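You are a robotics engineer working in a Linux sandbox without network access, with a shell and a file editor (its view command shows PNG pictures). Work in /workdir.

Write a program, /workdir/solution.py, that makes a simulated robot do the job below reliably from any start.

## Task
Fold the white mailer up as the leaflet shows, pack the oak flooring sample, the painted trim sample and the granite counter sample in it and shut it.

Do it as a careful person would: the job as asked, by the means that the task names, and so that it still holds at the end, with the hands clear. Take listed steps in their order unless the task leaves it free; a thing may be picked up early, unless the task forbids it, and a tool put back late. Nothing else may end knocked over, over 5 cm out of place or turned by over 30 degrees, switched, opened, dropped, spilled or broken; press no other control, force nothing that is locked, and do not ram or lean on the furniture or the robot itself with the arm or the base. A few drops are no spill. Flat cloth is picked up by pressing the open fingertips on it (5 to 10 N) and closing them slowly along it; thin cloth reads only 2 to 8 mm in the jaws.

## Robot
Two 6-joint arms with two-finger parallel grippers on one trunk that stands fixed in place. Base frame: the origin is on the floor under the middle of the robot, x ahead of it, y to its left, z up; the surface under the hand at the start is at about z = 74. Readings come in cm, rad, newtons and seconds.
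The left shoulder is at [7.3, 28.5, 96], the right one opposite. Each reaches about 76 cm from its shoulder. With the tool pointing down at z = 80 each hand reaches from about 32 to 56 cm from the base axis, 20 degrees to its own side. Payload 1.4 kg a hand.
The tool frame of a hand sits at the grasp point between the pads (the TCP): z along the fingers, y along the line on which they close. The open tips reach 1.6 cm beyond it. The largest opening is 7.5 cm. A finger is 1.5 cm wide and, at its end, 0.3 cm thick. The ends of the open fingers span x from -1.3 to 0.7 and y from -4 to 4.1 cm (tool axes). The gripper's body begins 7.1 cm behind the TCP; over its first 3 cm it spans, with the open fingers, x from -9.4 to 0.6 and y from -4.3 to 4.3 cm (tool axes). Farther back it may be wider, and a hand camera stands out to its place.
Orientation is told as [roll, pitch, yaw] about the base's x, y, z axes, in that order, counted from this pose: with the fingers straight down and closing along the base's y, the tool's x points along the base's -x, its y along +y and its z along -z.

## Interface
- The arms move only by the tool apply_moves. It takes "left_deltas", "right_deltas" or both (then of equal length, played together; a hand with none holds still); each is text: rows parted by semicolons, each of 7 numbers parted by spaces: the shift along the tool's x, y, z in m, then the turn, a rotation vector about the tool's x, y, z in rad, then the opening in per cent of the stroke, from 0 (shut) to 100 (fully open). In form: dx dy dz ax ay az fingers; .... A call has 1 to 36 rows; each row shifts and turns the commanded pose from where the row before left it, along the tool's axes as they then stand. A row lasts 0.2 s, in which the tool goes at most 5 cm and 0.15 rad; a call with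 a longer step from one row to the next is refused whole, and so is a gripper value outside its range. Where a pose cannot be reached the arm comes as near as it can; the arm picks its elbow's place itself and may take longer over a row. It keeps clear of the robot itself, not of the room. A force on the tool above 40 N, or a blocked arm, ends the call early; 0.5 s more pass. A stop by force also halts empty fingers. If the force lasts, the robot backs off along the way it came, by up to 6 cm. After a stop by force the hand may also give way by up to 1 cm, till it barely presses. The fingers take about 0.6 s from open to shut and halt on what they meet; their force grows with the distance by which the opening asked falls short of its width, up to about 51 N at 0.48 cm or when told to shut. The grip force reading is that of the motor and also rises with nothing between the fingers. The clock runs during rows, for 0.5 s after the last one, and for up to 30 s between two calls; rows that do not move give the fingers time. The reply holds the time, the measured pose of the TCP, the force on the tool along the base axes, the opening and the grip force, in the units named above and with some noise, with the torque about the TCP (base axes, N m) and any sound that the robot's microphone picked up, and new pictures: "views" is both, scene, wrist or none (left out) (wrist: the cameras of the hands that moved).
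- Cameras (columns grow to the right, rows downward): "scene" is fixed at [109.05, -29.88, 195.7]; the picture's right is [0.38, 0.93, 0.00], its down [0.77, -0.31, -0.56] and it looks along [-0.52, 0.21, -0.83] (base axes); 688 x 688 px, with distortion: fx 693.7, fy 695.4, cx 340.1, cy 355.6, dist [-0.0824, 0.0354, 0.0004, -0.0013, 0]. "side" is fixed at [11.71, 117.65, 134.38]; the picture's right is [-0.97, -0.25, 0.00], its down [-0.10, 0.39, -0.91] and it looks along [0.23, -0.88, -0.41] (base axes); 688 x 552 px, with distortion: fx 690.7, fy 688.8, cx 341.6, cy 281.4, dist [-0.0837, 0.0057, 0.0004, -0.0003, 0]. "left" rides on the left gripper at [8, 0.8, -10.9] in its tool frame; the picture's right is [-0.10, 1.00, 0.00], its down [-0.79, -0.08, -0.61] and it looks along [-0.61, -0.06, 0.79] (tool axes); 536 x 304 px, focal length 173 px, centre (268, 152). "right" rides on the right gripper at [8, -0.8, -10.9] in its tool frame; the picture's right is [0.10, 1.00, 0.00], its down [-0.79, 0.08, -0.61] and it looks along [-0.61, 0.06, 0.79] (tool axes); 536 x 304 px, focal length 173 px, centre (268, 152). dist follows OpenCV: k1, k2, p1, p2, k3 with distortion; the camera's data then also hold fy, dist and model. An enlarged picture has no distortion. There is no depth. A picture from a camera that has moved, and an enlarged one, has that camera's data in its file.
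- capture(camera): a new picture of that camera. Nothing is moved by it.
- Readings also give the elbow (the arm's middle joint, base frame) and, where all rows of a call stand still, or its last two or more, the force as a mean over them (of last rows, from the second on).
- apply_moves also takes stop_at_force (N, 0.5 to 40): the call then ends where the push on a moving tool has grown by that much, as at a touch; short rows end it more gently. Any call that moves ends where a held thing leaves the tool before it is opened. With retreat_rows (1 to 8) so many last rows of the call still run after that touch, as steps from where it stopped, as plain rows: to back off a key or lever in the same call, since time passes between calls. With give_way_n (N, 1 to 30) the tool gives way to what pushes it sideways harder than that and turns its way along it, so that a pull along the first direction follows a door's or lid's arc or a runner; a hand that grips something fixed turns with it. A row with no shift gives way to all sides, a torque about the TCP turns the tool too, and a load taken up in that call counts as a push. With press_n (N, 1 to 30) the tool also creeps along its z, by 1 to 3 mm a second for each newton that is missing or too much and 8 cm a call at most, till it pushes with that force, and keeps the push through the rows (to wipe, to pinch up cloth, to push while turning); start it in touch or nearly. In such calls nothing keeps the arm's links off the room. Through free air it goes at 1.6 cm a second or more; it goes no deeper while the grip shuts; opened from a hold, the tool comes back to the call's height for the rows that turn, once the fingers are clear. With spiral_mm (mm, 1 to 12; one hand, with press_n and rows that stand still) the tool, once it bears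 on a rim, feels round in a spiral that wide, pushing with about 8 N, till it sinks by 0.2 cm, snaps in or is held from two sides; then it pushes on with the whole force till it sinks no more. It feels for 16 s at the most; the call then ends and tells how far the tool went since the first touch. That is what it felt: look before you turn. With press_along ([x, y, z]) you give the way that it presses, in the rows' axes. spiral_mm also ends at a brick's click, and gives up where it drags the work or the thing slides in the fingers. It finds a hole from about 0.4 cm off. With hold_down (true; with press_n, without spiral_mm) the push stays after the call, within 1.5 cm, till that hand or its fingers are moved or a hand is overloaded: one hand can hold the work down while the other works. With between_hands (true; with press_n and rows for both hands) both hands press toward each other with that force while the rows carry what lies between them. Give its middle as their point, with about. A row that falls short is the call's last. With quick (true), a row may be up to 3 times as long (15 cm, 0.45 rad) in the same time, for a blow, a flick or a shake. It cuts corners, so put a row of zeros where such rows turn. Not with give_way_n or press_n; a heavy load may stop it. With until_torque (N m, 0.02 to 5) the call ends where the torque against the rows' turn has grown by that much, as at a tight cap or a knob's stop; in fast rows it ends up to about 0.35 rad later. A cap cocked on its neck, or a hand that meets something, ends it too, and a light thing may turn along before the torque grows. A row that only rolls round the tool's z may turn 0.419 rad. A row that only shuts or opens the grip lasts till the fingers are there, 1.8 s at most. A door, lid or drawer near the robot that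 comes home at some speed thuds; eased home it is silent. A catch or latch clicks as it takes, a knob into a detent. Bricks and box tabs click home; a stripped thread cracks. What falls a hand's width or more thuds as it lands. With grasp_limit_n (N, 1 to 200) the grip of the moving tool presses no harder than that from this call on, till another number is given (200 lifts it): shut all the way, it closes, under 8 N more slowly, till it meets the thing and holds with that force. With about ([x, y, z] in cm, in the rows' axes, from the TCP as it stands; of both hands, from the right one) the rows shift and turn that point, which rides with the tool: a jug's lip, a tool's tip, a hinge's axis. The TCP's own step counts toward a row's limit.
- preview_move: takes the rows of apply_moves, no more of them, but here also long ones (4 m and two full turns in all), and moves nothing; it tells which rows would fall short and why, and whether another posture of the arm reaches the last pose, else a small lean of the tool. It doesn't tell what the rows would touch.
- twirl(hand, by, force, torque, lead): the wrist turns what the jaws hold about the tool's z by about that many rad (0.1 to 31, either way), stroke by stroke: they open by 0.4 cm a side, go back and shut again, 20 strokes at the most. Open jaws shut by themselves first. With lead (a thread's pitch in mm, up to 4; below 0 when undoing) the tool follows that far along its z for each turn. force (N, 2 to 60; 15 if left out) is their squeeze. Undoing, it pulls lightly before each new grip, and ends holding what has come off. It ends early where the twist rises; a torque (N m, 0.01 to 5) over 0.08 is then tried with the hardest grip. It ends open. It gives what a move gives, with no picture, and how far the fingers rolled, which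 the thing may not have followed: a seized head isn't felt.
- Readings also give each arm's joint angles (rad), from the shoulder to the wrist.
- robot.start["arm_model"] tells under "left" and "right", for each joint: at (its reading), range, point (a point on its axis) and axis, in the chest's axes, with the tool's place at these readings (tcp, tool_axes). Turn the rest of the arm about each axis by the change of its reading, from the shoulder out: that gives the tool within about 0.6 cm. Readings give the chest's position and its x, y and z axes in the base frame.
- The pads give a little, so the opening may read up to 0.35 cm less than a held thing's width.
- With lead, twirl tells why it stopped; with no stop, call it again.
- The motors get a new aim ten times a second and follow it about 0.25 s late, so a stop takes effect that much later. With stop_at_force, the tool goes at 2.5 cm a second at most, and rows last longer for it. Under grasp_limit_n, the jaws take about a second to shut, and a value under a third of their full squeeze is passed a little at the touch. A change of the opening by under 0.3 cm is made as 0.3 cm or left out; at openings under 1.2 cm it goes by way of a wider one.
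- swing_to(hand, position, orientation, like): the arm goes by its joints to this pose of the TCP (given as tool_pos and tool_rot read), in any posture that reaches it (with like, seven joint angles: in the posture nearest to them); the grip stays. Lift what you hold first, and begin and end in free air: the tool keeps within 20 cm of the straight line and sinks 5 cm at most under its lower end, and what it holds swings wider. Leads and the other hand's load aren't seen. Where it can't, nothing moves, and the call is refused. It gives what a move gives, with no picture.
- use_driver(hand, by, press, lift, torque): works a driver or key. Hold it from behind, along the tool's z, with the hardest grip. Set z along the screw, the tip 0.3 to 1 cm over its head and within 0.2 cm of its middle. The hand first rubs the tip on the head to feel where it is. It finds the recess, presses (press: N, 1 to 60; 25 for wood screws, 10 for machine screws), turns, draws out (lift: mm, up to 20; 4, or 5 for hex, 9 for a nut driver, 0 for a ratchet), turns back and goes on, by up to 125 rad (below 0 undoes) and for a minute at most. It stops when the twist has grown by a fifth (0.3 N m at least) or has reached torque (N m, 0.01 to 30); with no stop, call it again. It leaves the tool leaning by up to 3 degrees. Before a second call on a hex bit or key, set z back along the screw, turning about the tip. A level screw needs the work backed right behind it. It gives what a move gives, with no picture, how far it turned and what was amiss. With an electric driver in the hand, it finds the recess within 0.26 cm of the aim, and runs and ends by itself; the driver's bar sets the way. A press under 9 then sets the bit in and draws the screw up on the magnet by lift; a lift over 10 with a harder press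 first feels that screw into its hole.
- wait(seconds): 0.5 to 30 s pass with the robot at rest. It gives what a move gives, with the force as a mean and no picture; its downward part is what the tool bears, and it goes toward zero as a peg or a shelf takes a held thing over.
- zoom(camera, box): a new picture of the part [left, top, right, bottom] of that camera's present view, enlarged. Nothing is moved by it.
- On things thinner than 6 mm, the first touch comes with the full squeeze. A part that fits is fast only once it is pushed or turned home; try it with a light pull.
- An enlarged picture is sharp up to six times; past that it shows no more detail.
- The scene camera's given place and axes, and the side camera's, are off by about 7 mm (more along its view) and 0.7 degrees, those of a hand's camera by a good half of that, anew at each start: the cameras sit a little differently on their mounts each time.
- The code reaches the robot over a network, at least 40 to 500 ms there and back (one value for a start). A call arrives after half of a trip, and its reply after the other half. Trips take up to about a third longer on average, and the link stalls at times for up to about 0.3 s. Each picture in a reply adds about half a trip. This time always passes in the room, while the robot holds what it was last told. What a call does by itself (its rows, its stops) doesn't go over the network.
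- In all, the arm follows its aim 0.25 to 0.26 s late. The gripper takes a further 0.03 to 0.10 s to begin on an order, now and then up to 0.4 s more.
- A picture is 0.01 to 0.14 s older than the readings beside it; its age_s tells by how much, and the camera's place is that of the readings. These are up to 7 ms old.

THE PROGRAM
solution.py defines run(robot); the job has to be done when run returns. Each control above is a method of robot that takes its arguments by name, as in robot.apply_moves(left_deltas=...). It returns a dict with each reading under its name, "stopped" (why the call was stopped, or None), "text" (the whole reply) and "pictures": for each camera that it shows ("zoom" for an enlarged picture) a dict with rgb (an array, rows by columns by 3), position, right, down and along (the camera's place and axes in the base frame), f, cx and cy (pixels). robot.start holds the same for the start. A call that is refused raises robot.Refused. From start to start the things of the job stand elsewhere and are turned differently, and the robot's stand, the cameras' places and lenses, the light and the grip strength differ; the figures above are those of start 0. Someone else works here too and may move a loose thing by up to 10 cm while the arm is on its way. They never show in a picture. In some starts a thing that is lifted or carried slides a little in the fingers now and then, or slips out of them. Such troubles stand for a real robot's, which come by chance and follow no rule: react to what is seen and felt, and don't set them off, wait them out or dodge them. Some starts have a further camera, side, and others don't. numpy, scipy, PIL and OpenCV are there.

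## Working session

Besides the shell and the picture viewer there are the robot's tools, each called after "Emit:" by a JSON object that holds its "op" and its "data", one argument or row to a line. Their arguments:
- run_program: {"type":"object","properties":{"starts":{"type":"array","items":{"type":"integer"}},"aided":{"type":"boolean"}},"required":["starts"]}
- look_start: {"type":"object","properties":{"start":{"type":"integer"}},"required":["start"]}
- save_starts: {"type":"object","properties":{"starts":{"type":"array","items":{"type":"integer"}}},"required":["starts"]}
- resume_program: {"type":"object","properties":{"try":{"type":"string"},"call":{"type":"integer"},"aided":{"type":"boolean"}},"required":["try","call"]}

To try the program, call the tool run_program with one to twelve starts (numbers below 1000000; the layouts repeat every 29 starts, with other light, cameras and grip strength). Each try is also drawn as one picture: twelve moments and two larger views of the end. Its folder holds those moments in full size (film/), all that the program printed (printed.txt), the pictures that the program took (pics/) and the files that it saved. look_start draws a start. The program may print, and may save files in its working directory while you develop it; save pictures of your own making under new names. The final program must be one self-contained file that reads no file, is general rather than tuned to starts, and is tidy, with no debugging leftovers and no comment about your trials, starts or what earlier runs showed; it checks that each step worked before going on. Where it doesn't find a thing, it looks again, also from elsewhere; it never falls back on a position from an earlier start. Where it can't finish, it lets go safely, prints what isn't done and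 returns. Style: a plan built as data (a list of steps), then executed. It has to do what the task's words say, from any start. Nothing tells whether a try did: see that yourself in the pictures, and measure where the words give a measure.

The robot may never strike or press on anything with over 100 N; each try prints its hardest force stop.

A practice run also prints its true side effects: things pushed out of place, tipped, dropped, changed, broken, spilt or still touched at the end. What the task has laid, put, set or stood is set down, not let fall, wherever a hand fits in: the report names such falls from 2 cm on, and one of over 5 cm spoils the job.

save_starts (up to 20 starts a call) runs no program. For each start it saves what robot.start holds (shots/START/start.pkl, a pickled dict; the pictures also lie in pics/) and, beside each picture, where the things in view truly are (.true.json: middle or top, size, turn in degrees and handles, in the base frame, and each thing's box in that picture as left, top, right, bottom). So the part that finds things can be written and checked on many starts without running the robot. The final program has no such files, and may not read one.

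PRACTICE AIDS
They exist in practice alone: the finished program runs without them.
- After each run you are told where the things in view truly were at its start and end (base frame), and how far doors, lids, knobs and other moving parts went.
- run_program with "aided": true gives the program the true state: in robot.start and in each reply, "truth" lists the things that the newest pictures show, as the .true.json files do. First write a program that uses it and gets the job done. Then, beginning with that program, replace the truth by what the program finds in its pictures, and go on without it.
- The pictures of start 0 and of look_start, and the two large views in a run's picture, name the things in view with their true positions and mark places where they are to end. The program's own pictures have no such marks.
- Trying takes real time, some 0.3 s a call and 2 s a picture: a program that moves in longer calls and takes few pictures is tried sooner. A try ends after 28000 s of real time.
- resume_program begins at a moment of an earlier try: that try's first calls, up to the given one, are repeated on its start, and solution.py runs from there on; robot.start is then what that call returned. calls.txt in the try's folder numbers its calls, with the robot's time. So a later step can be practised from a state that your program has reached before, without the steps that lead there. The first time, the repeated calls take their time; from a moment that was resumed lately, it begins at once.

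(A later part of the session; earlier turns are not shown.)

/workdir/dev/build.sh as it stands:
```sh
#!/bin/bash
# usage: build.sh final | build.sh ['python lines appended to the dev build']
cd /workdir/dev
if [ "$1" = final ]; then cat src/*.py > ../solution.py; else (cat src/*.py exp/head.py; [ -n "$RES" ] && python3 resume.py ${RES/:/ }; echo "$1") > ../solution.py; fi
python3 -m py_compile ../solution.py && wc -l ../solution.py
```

```bash
cd /workdir/dev; ./build.sh "TRIES=5"; ls /workdir/shots/19/pics /workdir/shots/48 2>/dev/null; cat src/10_model.py
```

```text
2001 ../solution.py
/workdir/shots/19/pics:
000_left.json
000_left.png
000_left.true.json
000_right.json
000_right.png
000_right.true.json
000_scene.json
000_scene.png
000_scene.true.json
000_side.json
000_side.png
000_side.true.json

/workdir/shots/48:
pics
start.pkl
"""Folds the white mailer, packs the three samples in it and shuts it.

Lengths are in cm, forces in N. The mailer's frame has its origin on the table under the middle
of its floor, X toward the lid and Y to the left. Moves are written for the left side and
mirrored for the right one.
"""
import re
from collections import namedtuple
from copy import copy

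import cv2
import numpy as np
from scipy.spatial.transform import Rotation

X, Y, Z = np.eye(3)
LEFT, RIGHT = 1, -1
SIDES = (LEFT, RIGHT)
NAME = {LEFT: "left", RIGHT: "right"}
TABLE = 74.0
CARD = 0.3


class Trouble(Exception):
    """A step did not come out as it should."""


def require(condition, otherwise):
    if not condition:
        raise Trouble(otherwise)


def sided(side, name):
    """A panel's full name: the side's own where there is one on each side."""
    return name if name in PANELS else NAME[side] + " " + name


def vec(*parts):
    return np.array(parts, float)


def unit(v):
    return v / np.linalg.norm(v)


def capped(v, most):
    return v * min(1, most / (np.linalg.norm(v) + 1e-9))


def cos(degrees):
    return np.cos(np.radians(degrees))


def sin(degrees):
    return np.sin(np.radians(degrees))


def cross(a, b):
    return np.array([a[1] * b[2] - a[2] * b[1], a[2] * b[0] - a[0] * b[2], a[0] * b[1] - a[1] * b[0]])


def rotation(vector):
    return cv2.Rodrigues(np.asarray(vector, float))[0]


def rotvec(matrix):
    return Rotation.from_matrix(matrix).as_rotvec()


def about(axis, degrees):
    return rotation(np.radians(degrees) * axis)


def wrapped(degrees, period=360):
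    return (degrees + period / 2) % period - period / 2


def placed(points, place):
    """Where points of a thing lie on the table when it is at a place (x, y, heading)."""
    return np.asarray(points)[..., :2] @ about(Z, place[2])[:2, :2].T + place[:2]


def seen_from(place, points):
    return (points[..., :2] - place[:2]) @ about(Z, place[2])[:2, :2]


# ---------------------------------------------------------------- the blank

Panel = namedtuple("Panel", "parent hinge axis outline")


def cut_blank():
    """The flat blank's panels, parents first; a positive angle about `axis` folds a panel up."""
    def both_halves(half):
        return half + [(x, -y) for x, y in half[::-1]]

    panels = {
        "floor": (None, (0, 0), Z, both_halves([(-5.4, 9.33), (5.4, 9.33)])),
        "front wall": ("floor", (-5.4, 0), Y,
                       both_halves([(-11.3, 0.4), (-11.7, 0.9), (-12.46, 1.15), (-12.46, 9), (-5.4, 9)])),
        "back wall": ("floor", (5.4, 0), -Y, both_halves([(5.4, 9), (12.46, 9)])),
        "lid": ("back wall", (12.46, 0), -Y, both_halves([(12.46, 8.2), (22.85, 8.2)])),
        "tuck": ("lid", (22.85, 0), -Y,
                 both_halves([(22.85, 7.65), (27.5, 7.65), (28.45, 7.4), (29.15, 6.7), (29.4, 5.75)])),
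    }
    ear = [(5.75, 9), (12.2, 9), (12.15, 11.5), (10.7, 13.85), (6.1, 13.85), (5.75, 13.5)]
    wing = [(12.85, 8.2), (22.3, 8.2), (20.2, 14.25), (17.3, 14.2), (15.5, 13), (14, 11.5), (13, 9.5)]
    inner = [(5.15, 17.11), (4.85, 23.8), (3.7, 23.8), (3.6, 24.15), (2, 24.15), (1.9, 23.8)]
    for side in SIDES:
        own = NAME[side] + " "
        for name, parent, outline in (
                ("front ear", "front wall", [(-x, y) for x, y in ear]),
                ("back ear", "back wall", ear),
                ("outer wall", "floor", [(-5.55, 9.33), (5.55, 9.33), (5.55, 16.43), (-5.55, 16.43)]),
                ("wall top", own + "outer wall", [(-5.2, 16.43), (5.2, 16.43), (5.2, 17.11), (-5.2, 17.11)]),
                ("inner wall", own + "wall top", inner + [(-x, y) for x, y in inner[::-1]]),
                ("wing", "lid", wing)):
            panels[own + name] = (parent, (0, side * outline[0][1]), side * X, [(x, side * y) for x, y in outline])
    return {name: Panel(parent, vec(*hinge, CARD / 2), axis, np.array([(x, y, CARD / 2) for x, y in outline]))
            for name, (parent, hinge, axis, outline) in panels.items()}


PANELS = cut_blank()
PARTS = list(PANELS)
CREASES = PARTS[1:]
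SLOTS = [np.array([(along * x, side * y, CARD / 2) for x, y in ((1.72, 8.33), (4, 8.33), (4, 8.78), (1.72, 8.78))])
         for along in SIDES for side in SIDES]


def panel_frames(place, angles):
    """The turns and shifts that take each panel from the flat blank to the base, given the creases' angles."""
    frames = {"floor": (about(Z, place[2]), vec(*place[:2], TABLE))}
    for name, angle in zip(CREASES, angles):
        panel = PANELS[name]
        turn, (parent_turn, parent_shift) = about(panel.axis, angle), frames[panel.parent]
        frames[name] = (parent_turn @ turn, parent_turn @ (panel.hinge - turn @ panel.hinge) + parent_shift)
    return [np.array(column) for column in zip(*frames.values())]
```

Emit:
{"op": "run_program", "data": {
  "starts": [181,182,183,184,185,186,187,188,189,190,191,192],
  "aided": true
}}

```text
start 181: the program ran to its end; ended at 511 s after 373 calls; force stops 0; side effects: none; picture: runs/062_start181/film.png
truly, at the start (base frame, cm): white mailer middle [36.2, -7.3, 74.1], turned -95.0 degrees; oak flooring sample middle [52.5, 18.7, 74.8], turned -169.0 degrees; white mailer inside top [36.6, -7.4, 74.3], turned -95.0 degrees; painted trim sample middle [49.7, -33.7, 74.8], turned -134.0 degrees; granite counter sample middle [33.1, -37.6, 74.8], turned 133.0 degrees; white mailer left front ear middle [28.5, 4.8, 74.1], turned to -0.0 degrees (shut 90.0, open 0.0); white mailer left outer wall middle [37.4, 5.5, 74.1], turned to -0.0 degrees (shut 90.0, open 0.0); white mailer front wall middle [27.3, -6.5, 74.1], turned to 0.0 degrees (shut 90.0, open 0.0); white mailer left wall top middle [37.8, 9.4, 74.1], turned to 0.0 degrees (shut 90.0, open 0.0); white mailer left inner wall middle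 [38.2, 13.2, 74.1], turned to 0.0 degrees (shut 90.0, open 0.0); white mailer left back ear middle [46.1, 3.2, 74.1], turned to 0.0 degrees (shut 90.0, open 0.0); white mailer right wall top middle [34.6, -24.0, 74.1], turned to 0.0 degrees (shut 90.0, open 0.0); white mailer right inner wall middle [34.3, -27.9, 74.1], turned to 0.0 degrees (shut 90.0, open 0.0); white mailer right outer wall middle [35.0, -20.2, 74.1], turned to -0.0 degrees (shut 90.0, open 0.0); white mailer right front ear middle [26.4, -17.8, 74.1], turned to -0.0 degrees (shut 90.0, open 0.0); white mailer back wall middle [45.1, -8.2, 74.1], turned to -0.0 degrees (shut 90.0, open 0.0)
truly, at the end (base frame, cm): white mailer middle [36.6, -0.8, 74.1], turned -100.0 degrees; oak flooring sample middle [37.9, -0.4, 75.1], turned 79.0 degrees; white mailer inside top [36.9, -0.9, 74.3], turned -100.0 degrees; painted trim sample middle [37.7, -0.8, 76.7], turned -100.0 degrees; granite counter sample middle [37.8, -0.2, 78.3], turned -97.0 degrees; white mailer right wall top middle [35.0, -9.7, 81.3], turned to 89.7 degrees (shut 90.0, open 0.0); white mailer left wall top middle [38.1, 8.1, 81.3], turned to 88.7 degrees (shut 90.0, open 0.0); white mailer left front ear middle [35.1, 8.6, 77.6], turned to 89.5 degrees (shut 90.0, open 0.0); white mailer right outer wall middle [34.9, -10.0, 77.7], turned to 89.6 degrees (shut 90.0, open 0.0); white mailer right front ear middle [32.0, -9.2, 77.6], turned to 89.5 degrees (shut 90.0, open 0.0); white mailer left outer wall middle [38.2, 8.4, 77.7], turned to 89.6 degrees (shut 90.0, open 0.0); white mailer right inner wall middle [35.0, -9.3, 77.8], turned to 89.7 degrees (shut 90.0, open 0.0); white mailer right back ear middle [37.9, -10.2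, 77.5], turned to 89.5 degrees (shut 90.0, open 0.0); white mailer right lid wing middle [35.3, -8.7, 78.4], turned to 94.4 degrees (shut 90.0, open 0.0); white mailer left inner wall middle [38.1, 7.7, 77.8], turned to 90.8 degrees (shut 90.0, open 0.0); white mailer left lid wing middle [38.2, 7.3, 78.4], turned to 89.2 degrees (shut 90.0, open 0.0)
truly, parts that move: white mailer left front ear turns from 90 (shut) to 0 (open) degrees: -0 at the start, -64.4 to 90 on the way, 89.5 at the end; white mailer left outer wall turns from 90 (shut) to 0 (open) degrees: -0 at the start, -0 to 90.4 on the way, 89.6 at the end; white mailer front wall turns from 90 (shut) to 0 (open) degrees: 0 at the start, 0 to 157.2 on the way, 89.3 at the end; white mailer left wall top turns from 90 (shut) to 0 (open) degrees: 0 at the start, 0 to 90 on the way, 88.7 at the end; white mailer left inner wall turns from 90 (shut) to 0 (open) degrees: 0 at the start, 0 to 132.9 on the way, 90.8 at the end; white mailer left back ear turns from 90 (shut) to 0 (open) degrees: 0 at the start, 0 to 91.5 on the way, 89.5 at the end; white mailer right wall top turns from 90 (shut) to 0 (open) degrees: 0 at the start, 0 to 91.3 on the way, 89.7 at the end; white mailer right inner wall turns from 90 (shut) to 0 (open) degrees: 0 at the start, 0 to 124.5 on the way, 89.7 at the end
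The mailer is folded, packed and shut.

start 182: the program ran to its end; ended at 524 s after 410 calls; force stops 0; side effects: none; picture: runs/062_start182/film.png
truly, at the start (base frame, cm): white mailer middle [27.7, 2.4, 74.1], turned -118.0 degrees; oak flooring sample middle [26.4, 42.6, 74.8], turned 142.0 degrees; white mailer inside top [28.1, 2.2, 74.3], turned -118.0 degrees; painted trim sample middle [42.1, -40.4, 74.8], turned -79.0 degrees; granite counter sample middle [26.7, -29.1, 74.8], turned 31.0 degrees; white mailer right lid wing middle [38.2, -15.5, 74.1], turned to 0.0 degrees (shut 90.0, open 0.0); white mailer left outer wall middle [33.8, 13.7, 74.1], turned to -0.0 degrees (shut 90.0, open 0.0); white mailer right back ear middle [30.1, -11.8, 74.1], turned to 0.0 degrees (shut 90.0, open 0.0); white mailer left back ear middle [40.9, 8.3, 74.1], turned to 0.0 degrees (shut 90.0, open 0.0); white mailer left wall top middle [35.6, 17.2, 74.1], turned to 0.0 degrees (shut 90.0, open 0.0); white mailer left front ear middle [25.3, 16.6, 74.1], turned to -0.0 degrees (shut 90.0, open 0.0); white mailer back wall middle [35.6, -1.9, 74.1], turned to -0.0 degrees (shut 90.0, open 0.0); white mailer left inner wall middle [37.4, 20.5, 74.1], turned to 0.0 degrees (shut 90.0, open 0.0); white mailer front wall middle [19.9, 6.6, 74.1], turned to 0.0 degrees (shut 90.0, open 0.0); white mailer lid middle [43.4, -6.0, 74.1], turned to -0.0 degrees (shut 90.0, open 0.0); white mailer right outer wall middle [21.7, -9.0, 74.1], turned to -0.0 degrees (shut 90.0, open 0.0)
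truly, at the end (base frame, cm): white mailer middle [39.5, -0.9, 74.1], turned -88.0 degrees; oak flooring sample middle [40.3, -0.6, 75.1], turned 91.0 degrees; white mailer inside top [39.9, -0.9, 74.3], turned -88.0 degrees; painted trim sample middle [40.1, -0.1, 76.7], turned 92.0 degrees; granite counter sample middle [40.0, -0.9, 78.3], turned 91.0 degrees; white mailer left wall top middle [39.2, 8.1, 81.3], turned to 89.6 degrees (shut 90.0, open 0.0); white mailer right wall top middle [39.7, -9.9, 81.3], turned to 89.6 degrees (shut 90.0, open 0.0); white mailer left front ear middle [36.2, 8.0, 77.6], turned to 89.5 degrees (shut 90.0, open 0.0); white mailer left outer wall middle [39.2, 8.4, 77.7], turned to 89.6 degrees (shut 90.0, open 0.0); white mailer right outer wall middle [39.7, -10.3, 77.7], turned to 89.6 degrees (shut 90.0, open 0.0); white mailer left inner wall middle [39.2, 7.7, 77.8], turned to 89.8 degrees (shut 90.0, open 0.0); white mailer left lid wing middle [39.4, 7.1, 78.4], turned to 94.2 degrees (shut 90.0, open 0.0); white mailer right inner wall middle [39.7, -9.5, 77.8], turned to 89.8 degrees (shut 90.0, open 0.0); white mailer left back ear middle [42.1, 8.2, 77.5], turned to 89.5 degrees (shut 90.0, open 0.0); white mailer right lid wing middle [39.9, -8.9, 78.4], turned to 94.5 degrees (shut 90.0, open 0.0); white mailer right back ear middle [42.6, -9.8, 77.5], turned to 89.5 degrees (shut 90.0, open 0.0)
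truly, parts that move: white mailer right lid wing turns from 90 (shut) to 0 (open) degrees: 0 at the start, -1.4 to 172 on the way, 94.5 at the end; white mailer left outer wall turns from 90 (shut) to 0 (open) degrees: -0 at the start, -0 to 90.4 on the way, 89.6 at the end; white mailer right back ear turns from 90 (shut) to 0 (open) degrees: 0 at the start, 0 to 92.3 on the way, 89.5 at the end; white mailer left back ear turns from 90 (shut) to 0 (open) degrees: 0 at the start, 0 to 90.6 on the way, 89.5 at the end; white mailer left wall top turns from 90 (shut) to 0 (open) degrees: 0 at the start, 0 to 90.9 on the way, 89.6 at the end; white mailer left front ear turns from 90 (shut) to 0 (open) degrees: -0 at the start, -68.7 to 90 on the way, 89.5 at the end; white mailer back wall turns from 90 (shut) to 0 (open) degrees: -0 at the start, -0.1 to 91.1 on the way, 91 at the end; white mailer left inner wall turns from 90 (shut) to 0 (open) degrees: 0 at the start, 0 to 129.1 on the way, 89.8 at the end
The mailer is folded, packed and shut.

start 183: the program ran to its end; ended at 775 s after 465 calls; force stops 1, the hardest at 40 N; side effects: none; picture: runs/062_start183/film.png
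truly, at the start (base frame, cm): white mailer middle [42.3, -3.1, 74.1], turned -82.0 degrees; oak flooring sample middle [51.7, 42.6, 74.8], turned 155.0 degrees; white mailer inside top [42.7, -3.1, 74.3], turned -82.0 degrees; painted trim sample middle [63.4, -22.9, 74.8], turned -78.0 degrees; granite counter sample middle [66.3, -35.2, 74.8], turned -69.0 degrees; white mailer left front ear middle [32.0, 7.0, 74.1], turned to -0.0 degrees (shut 90.0, open 0.0); white mailer left outer wall middle [40.6, 9.7, 74.1], turned to -0.0 degrees (shut 90.0, open 0.0); white mailer left wall top middle [40.0, 13.5, 74.1], turned to 0.0 degrees (shut 90.0, open 0.0); white mailer left inner wall middle [39.5, 17.3, 74.1], turned to 0.0 degrees (shut 90.0, open 0.0); white mailer front wall middle [33.4, -4.3, 74.1], turned to -0.0 degrees (shut 90.0, open 0.0); white mailer left back ear middle [49.5, 9.3, 74.1], turned to 0.0 degrees (shut 90.0, open 0.0); white mailer back wall middle [51.2, -1.9, 74.1], turned to -0.0 degrees (shut 90.0, open 0.0); white mailer right front ear middle [35.1, -15.6, 74.1], turned to -0.0 degrees (shut 90.0, open 0.0); white mailer left lid wing middle [58.4, 10.0, 74.1], turned to 0.0 degrees (shut 90.0, open 0.0); white mailer right outer wall middle [44.0, -15.9, 74.1], turned to -0.0 degrees (shut 90.0, open 0.0); white mailer lid middle [59.9, -0.8, 74.1], turned to -0.0 degrees (shut 90.0, open 0.0)
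truly, at the end (base frame, cm): white mailer middle [37.5, 0.5, 74.1], turned -97.0 degrees; oak flooring sample middle [38.8, 0.9, 75.1], turned 83.0 degrees; white mailer inside top [37.9, 0.5, 74.3], turned -97.0 degrees; painted trim sample middle [38.2, 0.2, 76.7], turned 84.0 degrees; granite counter sample middle [38.2, 0.0, 78.3], turned 85.0 degrees; white mailer right wall top middle [36.3, -8.4, 81.3], turned to 88.8 degrees (shut 90.0, open 0.0); white mailer left wall top middle [38.6, 9.5, 81.3], turned to 88.7 degrees (shut 90.0, open 0.0); white mailer left front ear middle [35.5, 9.9, 77.6], turned to 89.5 degrees (shut 90.0, open 0.0); white mailer right outer wall middle [36.3, -8.7, 77.7], turned to 89.6 degrees (shut 90.0, open 0.0); white mailer right front ear middle [33.3, -8.0, 77.6], turned to 89.5 degrees (shut 90.0, open 0.0); white mailer left outer wall middle [38.6, 9.8, 77.7], turned to 89.6 degrees (shut 90.0, open 0.0); white mailer right inner wall middle [36.4, -8.0, 77.8], turned to 90.7 degrees (shut 90.0, open 0.0); white mailer right lid wing middle [36.7, -7.5, 78.4], turned to 93.2 degrees (shut 90.0, open 0.0); white mailer right back ear middle [39.3, -8.8, 77.5], turned to 89.5 degrees (shut 90.0, open 0.0); white mailer left inner wall middle [38.5, 9.1, 77.8], turned to 90.7 degrees (shut 90.0, open 0.0); white mailer left lid wing middle [38.6, 8.6, 78.4], turned to 91.4 degrees (shut 90.0, open 0.0)
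truly, parts that move: white mailer left front ear turns from 90 (shut) to 0 (open) degrees: -0 at the start, -71 to 90 on the way, 89.5 at the end; white mailer left outer wall turns from 90 (shut) to 0 (open) degrees: -0 at the start, -0 to 90.4 on the way, 89.6 at the end; white mailer left wall top turns from 90 (shut) to 0 (open) degrees: 0 at the start, 0 to 90 on the way, 88.7 at the end; white mailer left inner wall turns from 90 (shut) to 0 (open) degrees: 0 at the start, 0 to 131.8 on the way, 90.7 at the end; white mailer front wall turns from 90 (shut) to 0 (open) degrees: -0 at the start, -0 to 159.1 on the way, 89.3 at the end; white mailer left back ear turns from 90 (shut) to 0 (open) degrees: 0 at the start, 0 to 92.4 on the way, 89.5 at the end; white mailer back wall turns from 90 (shut) to 0 (open) degrees: -0 at the start, -0.2 to 91.4 on the way, 91 at the end; white mailer right front ear turns from 90 (shut) to 0 (open) degrees: -0 at the start, -71 to 90 on the way, 89.5 at the end
The mailer is folded, packed and shut.

start 184: the program ran to its end; ended at 509 s after 365 calls; force stops 0; side effects: none; picture: runs/062_start184/film.png
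truly, at the start (base frame, cm): white mailer middle [38.4, -13.7, 74.1], turned -88.0 degrees; oak flooring sample middle [52.5, 15.7, 74.8], turned -78.0 degrees; white mailer inside top [38.8, -13.7, 74.3], turned -88.0 degrees; painted trim sample middle [54.6, -34.8, 74.8], turned -42.0 degrees; granite counter sample middle [47.5, -46.1, 74.8], turned 2.0 degrees; white mailer left front ear middle [29.3, -2.6, 74.1], turned to -0.0 degrees (shut 90.0, open 0.0); white mailer right front ear middle [30.0, -25.3, 74.1], turned to -0.0 degrees (shut 90.0, open 0.0); white mailer left wall top middle [37.9, 3.1, 74.1], turned to 0.0 degrees (shut 90.0, open 0.0); white mailer left inner wall middle [37.8, 6.9, 74.1], turned to 0.0 degrees (shut 90.0, open 0.0); white mailer left outer wall middle [38.0, -0.8, 74.1], turned to -0.0 degrees (shut 90.0, open 0.0); white mailer right outer wall middle [38.8, -26.6, 74.1], turned to -0.0 degrees (shut 90.0, open 0.0); white mailer right wall top middle [38.9, -30.5, 74.1], turned to 0.0 degrees (shut 90.0, open 0.0); white mailer right inner wall middle [39.0, -34.3, 74.1], turned to 0.0 degrees (shut 90.0, open 0.0); white mailer front wall middle [29.5, -13.9, 74.1], turned to 0.0 degrees (shut 90.0, open 0.0); white mailer left back ear middle [46.9, -2.0, 74.1], turned to 0.0 degrees (shut 90.0, open 0.0); white mailer right back ear middle [47.6, -24.8, 74.1], turned to 0.0 degrees (shut 90.0, open 0.0)
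truly, at the end (base frame, cm): white mailer middle [38.2, 0.7, 74.1], turned -92.0 degrees; oak flooring sample middle [38.9, 2.2, 75.1], turned 88.0 degrees; white mailer inside top [38.6, 0.7, 74.3], turned -92.0 degrees; painted trim sample middle [38.8, 1.0, 76.7], turned 87.0 degrees; granite counter sample middle [38.8, 0.7, 78.3], turned 88.0 degrees; white mailer left wall top middle [38.6, 9.7, 81.3], turned to 89.8 degrees (shut 90.0, open 0.0); white mailer right wall top middle [37.9, -8.3, 81.3], turned to 90.3 degrees (shut 90.0, open 0.0); white mailer left front ear middle [35.5, 9.8, 77.6], turned to 89.5 degrees (shut 90.0, open 0.0); white mailer right front ear middle [34.9, -8.2, 77.6], turned to 89.5 degrees (shut 90.0, open 0.0); white mailer left outer wall middle [38.6, 10.1, 77.7], turned to 89.6 degrees (shut 90.0, open 0.0); white mailer right outer wall middle [37.9, -8.6, 77.7], turned to 89.6 degrees (shut 90.0, open 0.0); white mailer left inner wall middle [38.6, 9.3, 77.8], turned to 89.7 degrees (shut 90.0, open 0.0); white mailer right inner wall middle [37.9, -7.9, 77.8], turned to 89.1 degrees (shut 90.0, open 0.0); white mailer left lid wing middle [38.7, 8.8, 78.4], turned to 92.2 degrees (shut 90.0, open 0.0); white mailer right lid wing middle [38.1, -7.3, 78.4], turned to 94.0 degrees (shut 90.0, open 0.0); white mailer right back ear middle [40.8, -8.4, 77.5], turned to 89.5 degrees (shut 90.0, open 0.0)
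truly, parts that move: white mailer left front ear turns from 90 (shut) to 0 (open) degrees: -0 at the start, -73 to 90 on the way, 89.5 at the end; white mailer right front ear turns from 90 (shut) to 0 (open) degrees: -0 at the start, -73 to 90 on the way, 89.5 at the end; white mailer left wall top turns from 90 (shut) to 0 (open) degrees: 0 at the start, 0 to 91 on the way, 89.8 at the end; white mailer left inner wall turns from 90 (shut) to 0 (open) degrees: 0 at the start, 0 to 122.5 on the way, 89.7 at the end; white mailer left outer wall turns from 90 (shut) to 0 (open) degrees: -0 at the start, -0 to 90.4 on the way, 89.6 at the end; white mailer right outer wall turns from 90 (shut) to 0 (open) degrees: -0 at the start, -0.5 to 90.3 on the way, 89.6 at the end; white mailer right wall top turns from 90 (shut) to 0 (open) degrees: 0 at the start, 0 to 99.2 on the way, 90.3 at the end; white mailer right inner wall turns from 90 (shut) to 0 (open) degrees: 0 at the start, 0 to 105 on the way, 89.1 at the end
The mailer is folded, packed and shut.

start 185: the program ran to its end; ended at 533 s after 397 calls; force stops 1, the hardest at 40 N; side effects: none; picture: runs/062_start185/film.png
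truly, at the start (base frame, cm): white mailer middle [42.4, -3.4, 74.1], turned -101.0 degrees; oak flooring sample middle [57.6, 37.0, 74.8], turned -24.0 degrees; white mailer inside top [42.8, -3.5, 74.3], turned -101.0 degrees; painted trim sample middle [72.6, -24.2, 74.8], turned 117.0 degrees; granite counter sample middle [46.4, -35.6, 74.8], turned -72.0 degrees; white mailer right inner wall middle [38.4, -23.7, 74.1], turned to 0.0 degrees (shut 90.0, open 0.0); white mailer right wall top middle [39.1, -19.9, 74.1], turned to 0.0 degrees (shut 90.0, open 0.0); white mailer left front ear middle [36.0, 9.4, 74.1], turned to -0.0 degrees (shut 90.0, open 0.0); white mailer right outer wall middle [39.9, -16.1, 74.1], turned to -0.0 degrees (shut 90.0, open 0.0); white mailer right front ear middle [31.5, -12.9, 74.1], turned to -0.0 degrees (shut 90.0, open 0.0); white mailer front wall middle [33.6, -1.7, 74.1], turned to -0.0 degrees (shut 90.0, open 0.0); white mailer right back ear middle [48.8, -16.3, 74.1], turned to 0.0 degrees (shut 90.0, open 0.0); white mailer left outer wall middle [44.9, 9.2, 74.1], turned to -0.0 degrees (shut 90.0, open 0.0); white mailer left wall top middle [45.6, 13.0, 74.1], turned to 0.0 degrees (shut 90.0, open 0.0); white mailer left inner wall middle [46.4, 16.8, 74.1], turned to 0.0 degrees (shut 90.0, open 0.0); white mailer back wall middle [51.2, -5.2, 74.1], turned to -0.0 degrees (shut 90.0, open 0.0)
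truly, at the end (base frame, cm): white mailer middle [39.1, 1.3, 74.1], turned -93.0 degrees; oak flooring sample middle [40.0, 1.4, 75.1], turned -92.0 degrees; white mailer inside top [39.5, 1.3, 74.3], turned -93.0 degrees; painted trim sample middle [39.4, 1.3, 76.7], turned -91.0 degrees; granite counter sample middle [39.6, 1.8, 78.3], turned 93.0 degrees; white mailer right wall top middle [38.7, -7.7, 81.2], turned to 90.9 degrees (shut 90.0, open 0.0); white mailer left wall top middle [39.5, 10.4, 81.3], turned to 89.0 degrees (shut 90.0, open 0.0); white mailer right front ear middle [35.6, -7.5, 77.6], turned to 89.5 degrees (shut 90.0, open 0.0); white mailer left front ear middle [36.5, 10.5, 77.6], turned to 89.5 degrees (shut 90.0, open 0.0); white mailer right outer wall middle [38.6, -8.0, 77.7], turned to 89.6 degrees (shut 90.0, open 0.0); white mailer right inner wall middle [38.7, -7.3, 77.7], turned to 88.5 degrees (shut 90.0, open 0.0); white mailer left outer wall middle [39.6, 10.7, 77.7], turned to 89.6 degrees (shut 90.0, open 0.0); white mailer right lid wing middle [38.9, -6.8, 78.4], turned to 90.5 degrees (shut 90.0, open 0.0); white mailer left inner wall middle [39.5, 10.0, 77.8], turned to 90.4 degrees (shut 90.0, open 0.0); white mailer right back ear middle [41.6, -7.8, 77.5], turned to 89.5 degrees (shut 90.0, open 0.0); white mailer left lid wing middle [39.7, 9.3, 78.4], turned to 95.4 degrees (shut 90.0, open 0.0)
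truly, parts that move: white mailer right inner wall turns from 90 (shut) to 0 (open) degrees: 0 at the start, 0 to 109.9 on the way, 88.5 at the end; white mailer right wall top turns from 90 (shut) to 0 (open) degrees: 0 at the start, 0 to 99.1 on the way, 90.9 at the end; white mailer left front ear turns from 90 (shut) to 0 (open) degrees: -0 at the start, -72.6 to 90 on the way, 89.5 at the end; white mailer right outer wall turns from 90 (shut) to 0 (open) degrees: -0 at the start, -2.1 to 90.3 on the way, 89.6 at the end; white mailer right front ear turns from 90 (shut) to 0 (open) degrees: -0 at the start, -72.6 to 90 on the way, 89.5 at the end; white mailer front wall turns from 90 (shut) to 0 (open) degrees: -0 at the start, -0 to 159.6 on the way, 89.3 at the end; white mailer right back ear turns from 90 (shut) to 0 (open) degrees: 0 at the start, 0 to 91.7 on the way, 89.5 at the end; white mailer left outer wall turns from 90 (shut) to 0 (open) degrees: -0 at the start, -0 to 90.4 on the way, 89.6 at the end
The mailer is folded, packed and shut.

start 186: the program ran to its end; ended at 637 s after 378 calls; force stops 0; side effects: none; picture: runs/062_start186/film.png
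truly, at the start (base frame, cm): white mailer middle [43.0, -4.9, 74.1], turned -72.0 degrees; oak flooring sample middle [50.7, 34.4, 74.8], turned -176.0 degrees; white mailer inside top [43.4, -4.8, 74.3], turned -72.0 degrees; painted trim sample middle [67.7, -20.8, 74.8], turned 141.0 degrees; granite counter sample middle [55.3, -44.1, 74.8], turned -49.0 degrees; white mailer right front ear middle [38.1, -18.4, 74.1], turned to -0.0 degrees (shut 90.0, open 0.0); white mailer left front ear middle [31.2, 3.3, 74.1], turned to -0.0 degrees (shut 90.0, open 0.0); white mailer left wall top middle [37.9, 11.1, 74.1], turned to 0.0 degrees (shut 90.0, open 0.0); white mailer left inner wall middle [36.8, 14.7, 74.1], turned to 0.0 degrees (shut 90.0, open 0.0); white mailer left outer wall middle [39.1, 7.4, 74.1], turned to -0.0 degrees (shut 90.0, open 0.0); white mailer front wall middle [34.5, -7.6, 74.1], turned to 0.0 degrees (shut 90.0, open 0.0); white mailer right outer wall middle [47.0, -17.2, 74.1], turned to -0.0 degrees (shut 90.0, open 0.0); white mailer right wall top middle [48.1, -20.9, 74.1], turned to 0.0 degrees (shut 90.0, open 0.0); white mailer right inner wall middle [49.3, -24.5, 74.1], turned to 0.0 degrees (shut 90.0, open 0.0); white mailer left back ear middle [48.0, 8.6, 74.1], turned to 0.0 degrees (shut 90.0, open 0.0); white mailer right back ear middle [54.9, -13.1, 74.1], turned to 0.0 degrees (shut 90.0, open 0.0)
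truly, at the end (base frame, cm): white mailer middle [38.7, 0.8, 74.1], turned -92.0 degrees; oak flooring sample middle [39.5, 0.6, 75.1], turned 88.0 degrees; white mailer inside top [39.1, 0.8, 74.3], turned -92.0 degrees; painted trim sample middle [39.2, 0.6, 76.7], turned -93.0 degrees; granite counter sample middle [39.0, 0.5, 78.3], turned 87.0 degrees; white mailer left wall top middle [39.0, 9.8, 81.3], turned to 90.2 degrees (shut 90.0, open 0.0); white mailer left front ear middle [36.0, 9.9, 77.6], turned to 89.5 degrees (shut 90.0, open 0.0); white mailer right wall top middle [38.3, -8.2, 81.3], turned to 89.7 degrees (shut 90.0, open 0.0); white mailer left outer wall middle [39.0, 10.1, 77.7], turned to 89.6 degrees (shut 90.0, open 0.0); white mailer right front ear middle [35.3, -8.1, 77.6], turned to 89.5 degrees (shut 90.0, open 0.0); white mailer right outer wall middle [38.3, -8.6, 77.7], turned to 89.6 degrees (shut 90.0, open 0.0); white mailer left inner wall middle [39.0, 9.4, 77.8], turned to 89.2 degrees (shut 90.0, open 0.0); white mailer left lid wing middle [39.2, 8.8, 78.4], turned to 93.9 degrees (shut 90.0, open 0.0); white mailer right inner wall middle [38.3, -7.9, 77.8], turned to 89.7 degrees (shut 90.0, open 0.0); white mailer right lid wing middle [38.6, -7.2, 78.4], turned to 94.7 degrees (shut 90.0, open 0.0); white mailer left back ear middle [42.0, 9.7, 77.5], turned to 89.5 degrees (shut 90.0, open 0.0)
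truly, parts that move: white mailer right front ear turns from 90 (shut) to 0 (open) degrees: -0 at the start, -72.2 to 90 on the way, 89.5 at the end; white mailer left front ear turns from 90 (shut) to 0 (open) degrees: -0 at the start, -72.2 to 90 on the way, 89.5 at the end; white mailer left wall top turns from 90 (shut) to 0 (open) degrees: 0 at the start, 0 to 99.2 on the way, 90.2 at the end; white mailer left inner wall turns from 90 (shut) to 0 (open) degrees: 0 at the start, 0 to 103.3 on the way, 89.2 at the end; white mailer left outer wall turns from 90 (shut) to 0 (open) degrees: -0 at the start, -0 to 90.3 on the way, 89.6 at the end; white mailer front wall turns from 90 (shut) to 0 (open) degrees: 0 at the start, 0 to 159.5 on the way, 89.3 at the end; white mailer right outer wall turns from 90 (shut) to 0 (open) degrees: -0 at the start, -1.3 to 90.3 on the way, 89.6 at the end; white mailer right wall top turns from 90 (shut) to 0 (open) degrees: 0 at the start, 0 to 99.3 on the way, 89.7 at the end
The mailer is folded, packed and shut.

start 187: the program ran to its end; ended at 570 s after 415 calls; force stops 0; side effects: none; picture: runs/062_start187/film.png
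truly, at the start (base frame, cm): white mailer middle [39.1, -1.0, 74.1], turned -127.0 degrees; oak flooring sample middle [34.0, 29.0, 74.8], turned 166.0 degrees; white mailer inside top [39.4, -1.3, 74.3], turned -127.0 degrees; painted trim sample middle [47.8, -38.5, 74.8], turned 176.0 degrees; granite counter sample middle [30.4, -37.1, 74.8], turned 25.0 degrees; white mailer right lid wing middle [46.6, -20.4, 74.1], turned to 0.0 degrees (shut 90.0, open 0.0); white mailer right back ear middle [39.2, -15.4, 74.1], turned to 0.0 degrees (shut 90.0, open 0.0); white mailer right inner wall middle [26.6, -17.4, 74.1], turned to 0.0 degrees (shut 90.0, open 0.0); white mailer front wall middle [32.0, 4.4, 74.1], turned to 0.0 degrees (shut 90.0, open 0.0); white mailer right wall top middle [28.9, -14.3, 74.1], turned to 0.0 degrees (shut 90.0, open 0.0); white mailer right front ear middle [25.2, -4.7, 74.1], turned to -0.0 degrees (shut 90.0, open 0.0); white mailer right outer wall middle [31.2, -11.3, 74.1], turned to -0.0 degrees (shut 90.0, open 0.0); white mailer left front ear middle [39.0, 13.4, 74.1], turned to -0.0 degrees (shut 90.0, open 0.0); white mailer lid middle [53.2, -11.8, 74.1], turned to -0.0 degrees (shut 90.0, open 0.0); white mailer back wall middle [46.2, -6.5, 74.1], turned to -0.0 degrees (shut 90.0, open 0.0); white mailer tuck flap middle [59.9, -16.9, 74.1], turned to -0.0 degrees (shut 90.0, open 0.0)
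truly, at the end (base frame, cm): white mailer middle [37.9, 0.7, 74.1], turned -93.0 degrees; oak flooring sample middle [38.7, 1.8, 75.1], turned 87.0 degrees; white mailer inside top [38.3, 0.7, 74.3], turned -93.0 degrees; painted trim sample middle [38.3, 0.1, 76.7], turned -94.0 degrees; granite counter sample middle [38.3, 0.6, 78.3], turned 90.0 degrees; white mailer right wall top middle [37.4, -8.3, 81.3], turned to 89.3 degrees (shut 90.0, open 0.0); white mailer left wall top middle [38.4, 9.7, 81.3], turned to 89.6 degrees (shut 90.0, open 0.0); white mailer left front ear middle [35.4, 9.9, 77.6], turned to 89.5 degrees (shut 90.0, open 0.0); white mailer right outer wall middle [37.4, -8.6, 77.7], turned to 89.6 degrees (shut 90.0, open 0.0); white mailer left outer wall middle [38.4, 10.0, 77.7], turned to 89.6 degrees (shut 90.0, open 0.0); white mailer right inner wall middle [37.4, -7.9, 77.8], turned to 90.2 degrees (shut 90.0, open 0.0); white mailer right lid wing middle [37.6, -7.5, 78.4], turned to 91.1 degrees (shut 90.0, open 0.0); white mailer left inner wall middle [38.4, 9.3, 77.8], turned to 89.8 degrees (shut 90.0, open 0.0); white mailer right back ear middle [40.3, -8.5, 77.5], turned to 89.5 degrees (shut 90.0, open 0.0); white mailer left lid wing middle [38.5, 8.7, 78.4], turned to 93.5 degrees (shut 90.0, open 0.0); white mailer left back ear middle [41.3, 9.5, 77.5], turned to 89.5 degrees (shut 90.0, open 0.0)
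truly, parts that move: white mailer right lid wing turns from 90 (shut) to 0 (open) degrees: 0 at the start, -1.3 to 172 on the way, 91.1 at the end; white mailer right back ear turns from 90 (shut) to 0 (open) degrees: 0 at the start, 0 to 91.7 on the way, 89.5 at the end; white mailer right inner wall turns from 90 (shut) to 0 (open) degrees: 0 at the start, 0 to 127.3 on the way, 90.2 at the end; white mailer front wall turns from 90 (shut) to 0 (open) degrees: 0 at the start, 0 to 159.6 on the way, 89.3 at the end; white mailer right wall top turns from 90 (shut) to 0 (open) degrees: 0 at the start, 0 to 90.4 on the way, 89.3 at the end; white mailer right front ear turns from 90 (shut) to 0 (open) degrees: -0 at the start, -72.6 to 90 on the way, 89.5 at the end; white mailer right outer wall turns from 90 (shut) to 0 (open) degrees: -0 at the start, -4.2 to 90.4 on the way, 89.6 at the end; white mailer left front ear turns from 90 (shut) to 0 (open) degrees: -0 at the start, -72.6 to 90 on the way, 89.5 at the end
The mailer is folded, packed and shut.

start 188: the program ran to its end; ended at 521 s after 380 calls; force stops 0; side effects: none; picture: runs/062_start188/film.png
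truly, at the start (base frame, cm): white mailer middle [41.3, 10.7, 74.1], turned -101.0 degrees; oak flooring sample middle [39.4, 47.0, 74.8], turned 150.0 degrees; white mailer inside top [41.7, 10.6, 74.3], turned -101.0 degrees; painted trim sample middle [64.0, -12.5, 74.8], turned -4.0 degrees; granite counter sample middle [44.6, -21.1, 74.8], turned 40.0 degrees; white mailer left front ear middle [34.8, 23.5, 74.1], turned to -0.0 degrees (shut 90.0, open 0.0); white mailer front wall middle [32.5, 12.4, 74.1], turned to -0.0 degrees (shut 90.0, open 0.0); white mailer left outer wall middle [43.7, 23.3, 74.1], turned to -0.0 degrees (shut 90.0, open 0.0); white mailer left wall top middle [44.4, 27.2, 74.1], turned to 0.0 degrees (shut 90.0, open 0.0); white mailer right front ear middle [30.5, 1.2, 74.1], turned to -0.0 degrees (shut 90.0, open 0.0); white mailer left inner wall middle [45.2, 30.9, 74.1], turned to 0.0 degrees (shut 90.0, open 0.0); white mailer right wall top middle [38.1, -5.8, 74.1], turned to 0.0 degrees (shut 90.0, open 0.0); white mailer right inner wall middle [37.4, -9.6, 74.1], turned to 0.0 degrees (shut 90.0, open 0.0); white mailer right outer wall middle [38.8, -2.0, 74.1], turned to -0.0 degrees (shut 90.0, open 0.0); white mailer left back ear middle [52.1, 20.2, 74.1], turned to 0.0 degrees (shut 90.0, open 0.0); white mailer back wall middle [50.1, 9.0, 74.1], turned to -0.0 degrees (shut 90.0, open 0.0)
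truly, at the end (base frame, cm): white mailer middle [41.5, 1.4, 74.1], turned -93.0 degrees; oak flooring sample middle [41.9, 1.4, 75.1], turned 87.0 degrees; white mailer inside top [41.9, 1.3, 74.3], turned -93.0 degrees; painted trim sample middle [42.0, 1.7, 76.7], turned 85.0 degrees; granite counter sample middle [42.0, 1.5, 78.3], turned 89.0 degrees; white mailer right wall top middle [41.1, -7.7, 81.3], turned to 89.4 degrees (shut 90.0, open 0.0); white mailer right front ear middle [38.0, -7.5, 77.6], turned to 89.5 degrees (shut 90.0, open 0.0); white mailer left wall top middle [41.9, 10.4, 81.2], turned to 90.7 degrees (shut 90.0, open 0.0); white mailer left front ear middle [38.9, 10.5, 77.6], turned to 89.5 degrees (shut 90.0, open 0.0); white mailer right outer wall middle [41.0, -8.0, 77.7], turned to 89.6 degrees (shut 90.0, open 0.0); white mailer right inner wall middle [41.1, -7.3, 77.8], turned to 90.0 degrees (shut 90.0, open 0.0); white mailer left outer wall middle [41.9, 10.7, 77.7], turned to 89.6 degrees (shut 90.0, open 0.0); white mailer right lid wing middle [41.3, -6.6, 78.4], turned to 95.9 degrees (shut 90.0, open 0.0); white mailer right back ear middle [44.0, -7.8, 77.5], turned to 89.5 degrees (shut 90.0, open 0.0); white mailer left inner wall middle [41.9, 10.0, 77.7], turned to 88.7 degrees (shut 90.0, open 0.0); white mailer left lid wing middle [42.0, 9.3, 78.4], turned to 95.8 degrees (shut 90.0, open 0.0)
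truly, parts that move: white mailer left front ear turns from 90 (shut) to 0 (open) degrees: -0 at the start, -70.2 to 90 on the way, 89.5 at the end; white mailer front wall turns from 90 (shut) to 0 (open) degrees: -0 at the start, -0 to 158.9 on the way, 89.3 at the end; white mailer left outer wall turns from 90 (shut) to 0 (open) degrees: -0 at the start, -0 to 90.3 on the way, 89.6 at the end; white mailer left wall top turns from 90 (shut) to 0 (open) degrees: 0 at the start, 0 to 99.4 on the way, 90.7 at the end; white mailer right front ear turns from 90 (shut) to 0 (open) degrees: -0 at the start, -70.2 to 90 on the way, 89.5 at the end; white mailer left inner wall turns from 90 (shut) to 0 (open) degrees: 0 at the start, 0 to 100.6 on the way, 88.7 at the end; white mailer right wall top turns from 90 (shut) to 0 (open) degrees: 0 at the start, 0 to 98.8 on the way, 89.4 at the end; white mailer right inner wall turns from 90 (shut) to 0 (open) degrees: 0 at the start, 0 to 108.5 on the way, 90 at the end
The mailer is folded, packed and shut.

start 189: the program ran to its end; ended at 519 s after 387 calls; force stops 0; side effects: none; picture: runs/062_start189/film.png
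truly, at the start (base frame, cm): white mailer middle [27.5, -10.3, 74.2], turned -116.0 degrees; oak flooring sample middle [33.6, 34.5, 74.8], turned 88.0 degrees; white mailer inside top [27.9, -10.5, 74.3], turned -116.0 degrees; painted trim sample middle [46.0, -38.3, 74.8], turned -61.0 degrees; granite counter sample middle [26.5, -33.5, 74.8], turned 166.0 degrees; white mailer right lid wing middle [38.6, -27.8, 74.2], turned to 0.0 degrees (shut 90.0, open 0.0); white mailer left front ear middle [24.6, 3.8, 74.2], turned to -0.0 degrees (shut 90.0, open 0.0); white mailer right back ear middle [30.4, -24.4, 74.1], turned to 0.0 degrees (shut 90.0, open 0.0); white mailer left outer wall middle [33.2, 1.3, 74.1], turned to -0.0 degrees (shut 90.0, open 0.0); white mailer left wall top middle [34.9, 4.8, 74.1], turned to 0.0 degrees (shut 90.0, open 0.0); white mailer left inner wall middle [36.6, 8.2, 74.1], turned to 0.0 degrees (shut 90.0, open 0.0); white mailer front wall middle [19.5, -6.4, 74.2], turned to 0.0 degrees (shut 90.0, open 0.0); white mailer lid middle [43.4, -18.1, 74.2], turned to 0.0 degrees (shut 90.0, open 0.0); white mailer left back ear middle [40.4, -3.9, 74.1], turned to 0.0 degrees (shut 90.0, open 0.0); white mailer tuck flap middle [51.0, -21.8, 74.2], turned to 0.0 degrees (shut 90.0, open 0.0); white mailer right wall top middle [20.1, -25.4, 74.1], turned to 0.0 degrees (shut 90.0, open 0.0)
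truly, at the end (base frame, cm): white mailer middle [38.0, -2.2, 74.1], turned -96.0 degrees; oak flooring sample middle [39.2, -2.1, 75.1], turned -96.0 degrees; white mailer inside top [38.4, -2.2, 74.3], turned -96.0 degrees; painted trim sample middle [38.8, -2.8, 76.7], turned 83.0 degrees; granite counter sample middle [38.8, -2.7, 78.3], turned -95.0 degrees; white mailer right wall top middle [37.0, -11.2, 81.3], turned to 89.3 degrees (shut 90.0, open 0.0); white mailer left wall top middle [39.1, 6.8, 81.3], turned to 90.2 degrees (shut 90.0, open 0.0); white mailer left front ear middle [36.0, 7.1, 77.6], turned to 89.5 degrees (shut 90.0, open 0.0); white mailer right front ear middle [34.0, -10.8, 77.6], turned to 89.5 degrees (shut 90.0, open 0.0); white mailer right outer wall middle [37.0, -11.5, 77.7], turned to 89.6 degrees (shut 90.0, open 0.0); white mailer left outer wall middle [39.1, 7.1, 77.7], turned to 89.6 degrees (shut 90.0, open 0.0); white mailer right inner wall middle [37.1, -10.8, 77.8], turned to 90.1 degrees (shut 90.0, open 0.0); white mailer left inner wall middle [39.0, 6.4, 77.8], turned to 89.2 degrees (shut 90.0, open 0.0); white mailer right lid wing middle [37.3, -10.2, 78.4], turned to 94.2 degrees (shut 90.0, open 0.0); white mailer right back ear middle [39.9, -11.5, 77.5], turned to 89.5 degrees (shut 90.0, open 0.0); white mailer left lid wing middle [39.1, 5.8, 78.4], turned to 92.6 degrees (shut 90.0, open 0.0)
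truly, parts that move: white mailer right lid wing turns from 90 (shut) to 0 (open) degrees: 0 at the start, -1.3 to 172 on the way, 94.2 at the end; white mailer left front ear turns from 90 (shut) to 0 (open) degrees: -0 at the start, -31.1 to 90 on the way, 89.5 at the end; white mailer right back ear turns from 90 (shut) to 0 (open) degrees: 0 at the start, 0 to 92.7 on the way, 89.5 at the end; white mailer left outer wall turns from 90 (shut) to 0 (open) degrees: -0 at the start, -0 to 90.3 on the way, 89.6 at the end; white mailer left wall top turns from 90 (shut) to 0 (open) degrees: 0 at the start, 0 to 99.3 on the way, 90.2 at the end; white mailer left inner wall turns from 90 (shut) to 0 (open) degrees: 0 at the start, 0 to 108.4 on the way, 89.2 at the end; white mailer front wall turns from 90 (shut) to 0 (open) degrees: 0 at the start, 0 to 148 on the way, 89.3 at the end; white mailer lid turns from 90 (shut) to 0 (open) degrees: 0 at the start, -3.4 to 91.5 on the way, 91.5 at the end
The mailer is folded, packed and shut.

start 190: the program ran to its end; ended at 665 s after 383 calls; force stops 0; side effects: none; picture: runs/062_start190/film.png
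truly, at the start (base frame, cm): white mailer middle [44.5, 0.7, 74.1], turned -103.0 degrees; oak flooring sample middle [55.9, 37.4, 74.8], turned -149.0 degrees; white mailer inside top [44.9, 0.6, 74.3], turned -103.0 degrees; painted trim sample middle [55.5, -35.0, 74.8], turned 136.0 degrees; granite counter sample middle [68.4, -23.4, 74.8], turned 175.0 degrees; white mailer left front ear middle [38.5, 13.8, 74.1], turned to -0.0 degrees (shut 90.0, open 0.0); white mailer front wall middle [35.8, 2.7, 74.1], turned to 0.0 degrees (shut 90.0, open 0.0); white mailer right front ear middle [33.4, -8.4, 74.1], turned to -0.0 degrees (shut 90.0, open 0.0); white mailer right wall top middle [40.8, -15.6, 74.1], turned to 0.0 degrees (shut 90.0, open 0.0); white mailer right outer wall middle [41.6, -11.8, 74.1], turned to -0.0 degrees (shut 90.0, open 0.0); white mailer right inner wall middle [39.9, -19.3, 74.1], turned to 0.0 degrees (shut 90.0, open 0.0); white mailer left outer wall middle [47.4, 13.3, 74.1], turned to -0.0 degrees (shut 90.0, open 0.0); white mailer left wall top middle [48.3, 17.1, 74.1], turned to 0.0 degrees (shut 90.0, open 0.0); white mailer left inner wall middle [49.2, 20.8, 74.1], turned to 0.0 degrees (shut 90.0, open 0.0); white mailer right back ear middle [50.6, -12.3, 74.1], turned to 0.0 degrees (shut 90.0, open 0.0); white mailer left back ear middle [55.7, 9.8, 74.1], turned to 0.0 degrees (shut 90.0, open 0.0)
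truly, at the end (base frame, cm): white mailer middle [39.0, -0.4, 74.1], turned -91.0 degrees; oak flooring sample middle [39.9, 0.0, 75.1], turned 89.0 degrees; white mailer inside top [39.4, -0.4, 74.3], turned -91.0 degrees; painted trim sample middle [39.5, -0.1, 76.7], turned -92.0 degrees; granite counter sample middle [39.3, -0.4, 78.3], turned -90.0 degrees; white mailer right wall top middle [38.9, -9.4, 81.3], turned to 89.0 degrees (shut 90.0, open 0.0); white mailer right front ear middle [35.9, -9.3, 77.6], turned to 89.5 degrees (shut 90.0, open 0.0); white mailer left wall top middle [39.1, 8.7, 81.3], turned to 88.8 degrees (shut 90.0, open 0.0); white mailer left front ear middle [36.1, 8.7, 77.6], turned to 89.5 degrees (shut 90.0, open 0.0); white mailer right outer wall middle [38.9, -9.7, 77.7], turned to 89.6 degrees (shut 90.0, open 0.0); white mailer right inner wall middle [38.9, -9.0, 77.8], turned to 90.4 degrees (shut 90.0, open 0.0); white mailer left outer wall middle [39.1, 9.0, 77.7], turned to 89.6 degrees (shut 90.0, open 0.0); white mailer right lid wing middle [39.1, -8.4, 78.4], turned to 93.2 degrees (shut 90.0, open 0.0); white mailer left inner wall middle [39.1, 8.3, 77.8], turned to 90.6 degrees (shut 90.0, open 0.0); white mailer right back ear middle [41.9, -9.4, 77.5], turned to 89.5 degrees (shut 90.0, open 0.0); white mailer left lid wing middle [39.3, 7.6, 78.4], turned to 95.9 degrees (shut 90.0, open 0.0)
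truly, parts that move: white mailer left front ear turns from 90 (shut) to 0 (open) degrees: -0 at the start, -71.6 to 90 on the way, 89.5 at the end; white mailer front wall turns from 90 (shut) to 0 (open) degrees: 0 at the start, 0 to 159.3 on the way, 89.3 at the end; white mailer right front ear turns from 90 (shut) to 0 (open) degrees: -0 at the start, -71.6 to 90 on the way, 89.5 at the end; white mailer right wall top turns from 90 (shut) to 0 (open) degrees: 0 at the start, 0 to 99.3 on the way, 89 at the end; white mailer right outer wall turns from 90 (shut) to 0 (open) degrees: -0 at the start, -0.7 to 90.3 on the way, 89.6 at the end; white mailer right inner wall turns from 90 (shut) to 0 (open) degrees: 0 at the start, -0.1 to 105.7 on the way, 90.4 at the end; white mailer left outer wall turns from 90 (shut) to 0 (open) degrees: -0 at the start, -0 to 90.4 on the way, 89.6 at the end; white mailer left wall top turns from 90 (shut) to 0 (open) degrees: 0 at the start, 0 to 90.3 on the way, 88.8 at the end
The mailer is folded, packed and shut.

start 191: the program ran to its end; ended at 525 s after 400 calls; force stops 0; side effects: none; picture: runs/062_start191/film.png
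truly, at the start (base frame, cm): white mailer middle [42.9, -3.2, 74.1], turned -88.0 degrees; oak flooring sample middle [37.0, 31.7, 74.8], turned -17.0 degrees; white mailer inside top [43.3, -3.2, 74.3], turned -88.0 degrees; painted trim sample middle [42.6, -41.2, 74.8], turned -92.0 degrees; granite counter sample middle [56.5, -27.8, 74.8], turned -4.0 degrees; white mailer left front ear middle [33.6, 7.8, 74.1], turned to -0.0 degrees (shut 90.0, open 0.0); white mailer right front ear middle [34.6, -15.0, 74.1], turned to -0.0 degrees (shut 90.0, open 0.0); white mailer left outer wall middle [42.3, 9.7, 74.1], turned to -0.0 degrees (shut 90.0, open 0.0); white mailer right wall top middle [43.6, -20.0, 74.1], turned to 0.0 degrees (shut 90.0, open 0.0); white mailer right inner wall middle [43.8, -23.8, 74.1], turned to 0.0 degrees (shut 90.0, open 0.0); white mailer front wall middle [34.0, -3.6, 74.1], turned to 0.0 degrees (shut 90.0, open 0.0); white mailer right outer wall middle [43.4, -16.1, 74.1], turned to -0.0 degrees (shut 90.0, open 0.0); white mailer left wall top middle [42.1, 13.6, 74.1], turned to 0.0 degrees (shut 90.0, open 0.0); white mailer left inner wall middle [42.0, 17.4, 74.1], turned to 0.0 degrees (shut 90.0, open 0.0); white mailer left back ear middle [51.2, 8.6, 74.1], turned to 0.0 degrees (shut 90.0, open 0.0); white mailer right back ear middle [52.2, -14.2, 74.1], turned to 0.0 degrees (shut 90.0, open 0.0)
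truly, at the end (base frame, cm): white mailer middle [37.7, 0.8, 74.1], turned -90.0 degrees; oak flooring sample middle [38.6, 0.8, 75.1], turned -90.0 degrees; white mailer inside top [38.1, 0.8, 74.3], turned -90.0 degrees; painted trim sample middle [38.9, 1.3, 76.7], turned 88.0 degrees; granite counter sample middle [38.8, 1.1, 78.3], turned 88.0 degrees; white mailer right wall top middle [37.6, -8.2, 81.3], turned to 88.6 degrees (shut 90.0, open 0.0); white mailer left wall top middle [37.7, 9.8, 81.3], turned to 86.2 degrees (shut 90.0, open 0.0); white mailer left front ear middle [34.7, 9.8, 77.6], turned to 89.5 degrees (shut 90.0, open 0.0); white mailer right front ear middle [34.6, -8.2, 77.6], turned to 89.5 degrees (shut 90.0, open 0.0); white mailer right outer wall middle [37.6, -8.5, 77.7], turned to 89.6 degrees (shut 90.0, open 0.0); white mailer left outer wall middle [37.7, 10.2, 77.7], turned to 89.6 degrees (shut 90.0, open 0.0); white mailer right inner wall middle [37.6, -7.8, 77.8], turned to 90.8 degrees (shut 90.0, open 0.0); white mailer left inner wall middle [37.7, 9.5, 77.8], turned to 93.2 degrees (shut 90.0, open 0.0); white mailer right lid wing middle [37.8, -7.3, 78.4], turned to 92.8 degrees (shut 90.0, open 0.0); white mailer left lid wing middle [37.9, 8.9, 78.4], turned to 91.8 degrees (shut 90.0, open 0.0); white mailer right back ear middle [40.6, -8.2, 77.5], turned to 89.5 degrees (shut 90.0, open 0.0)
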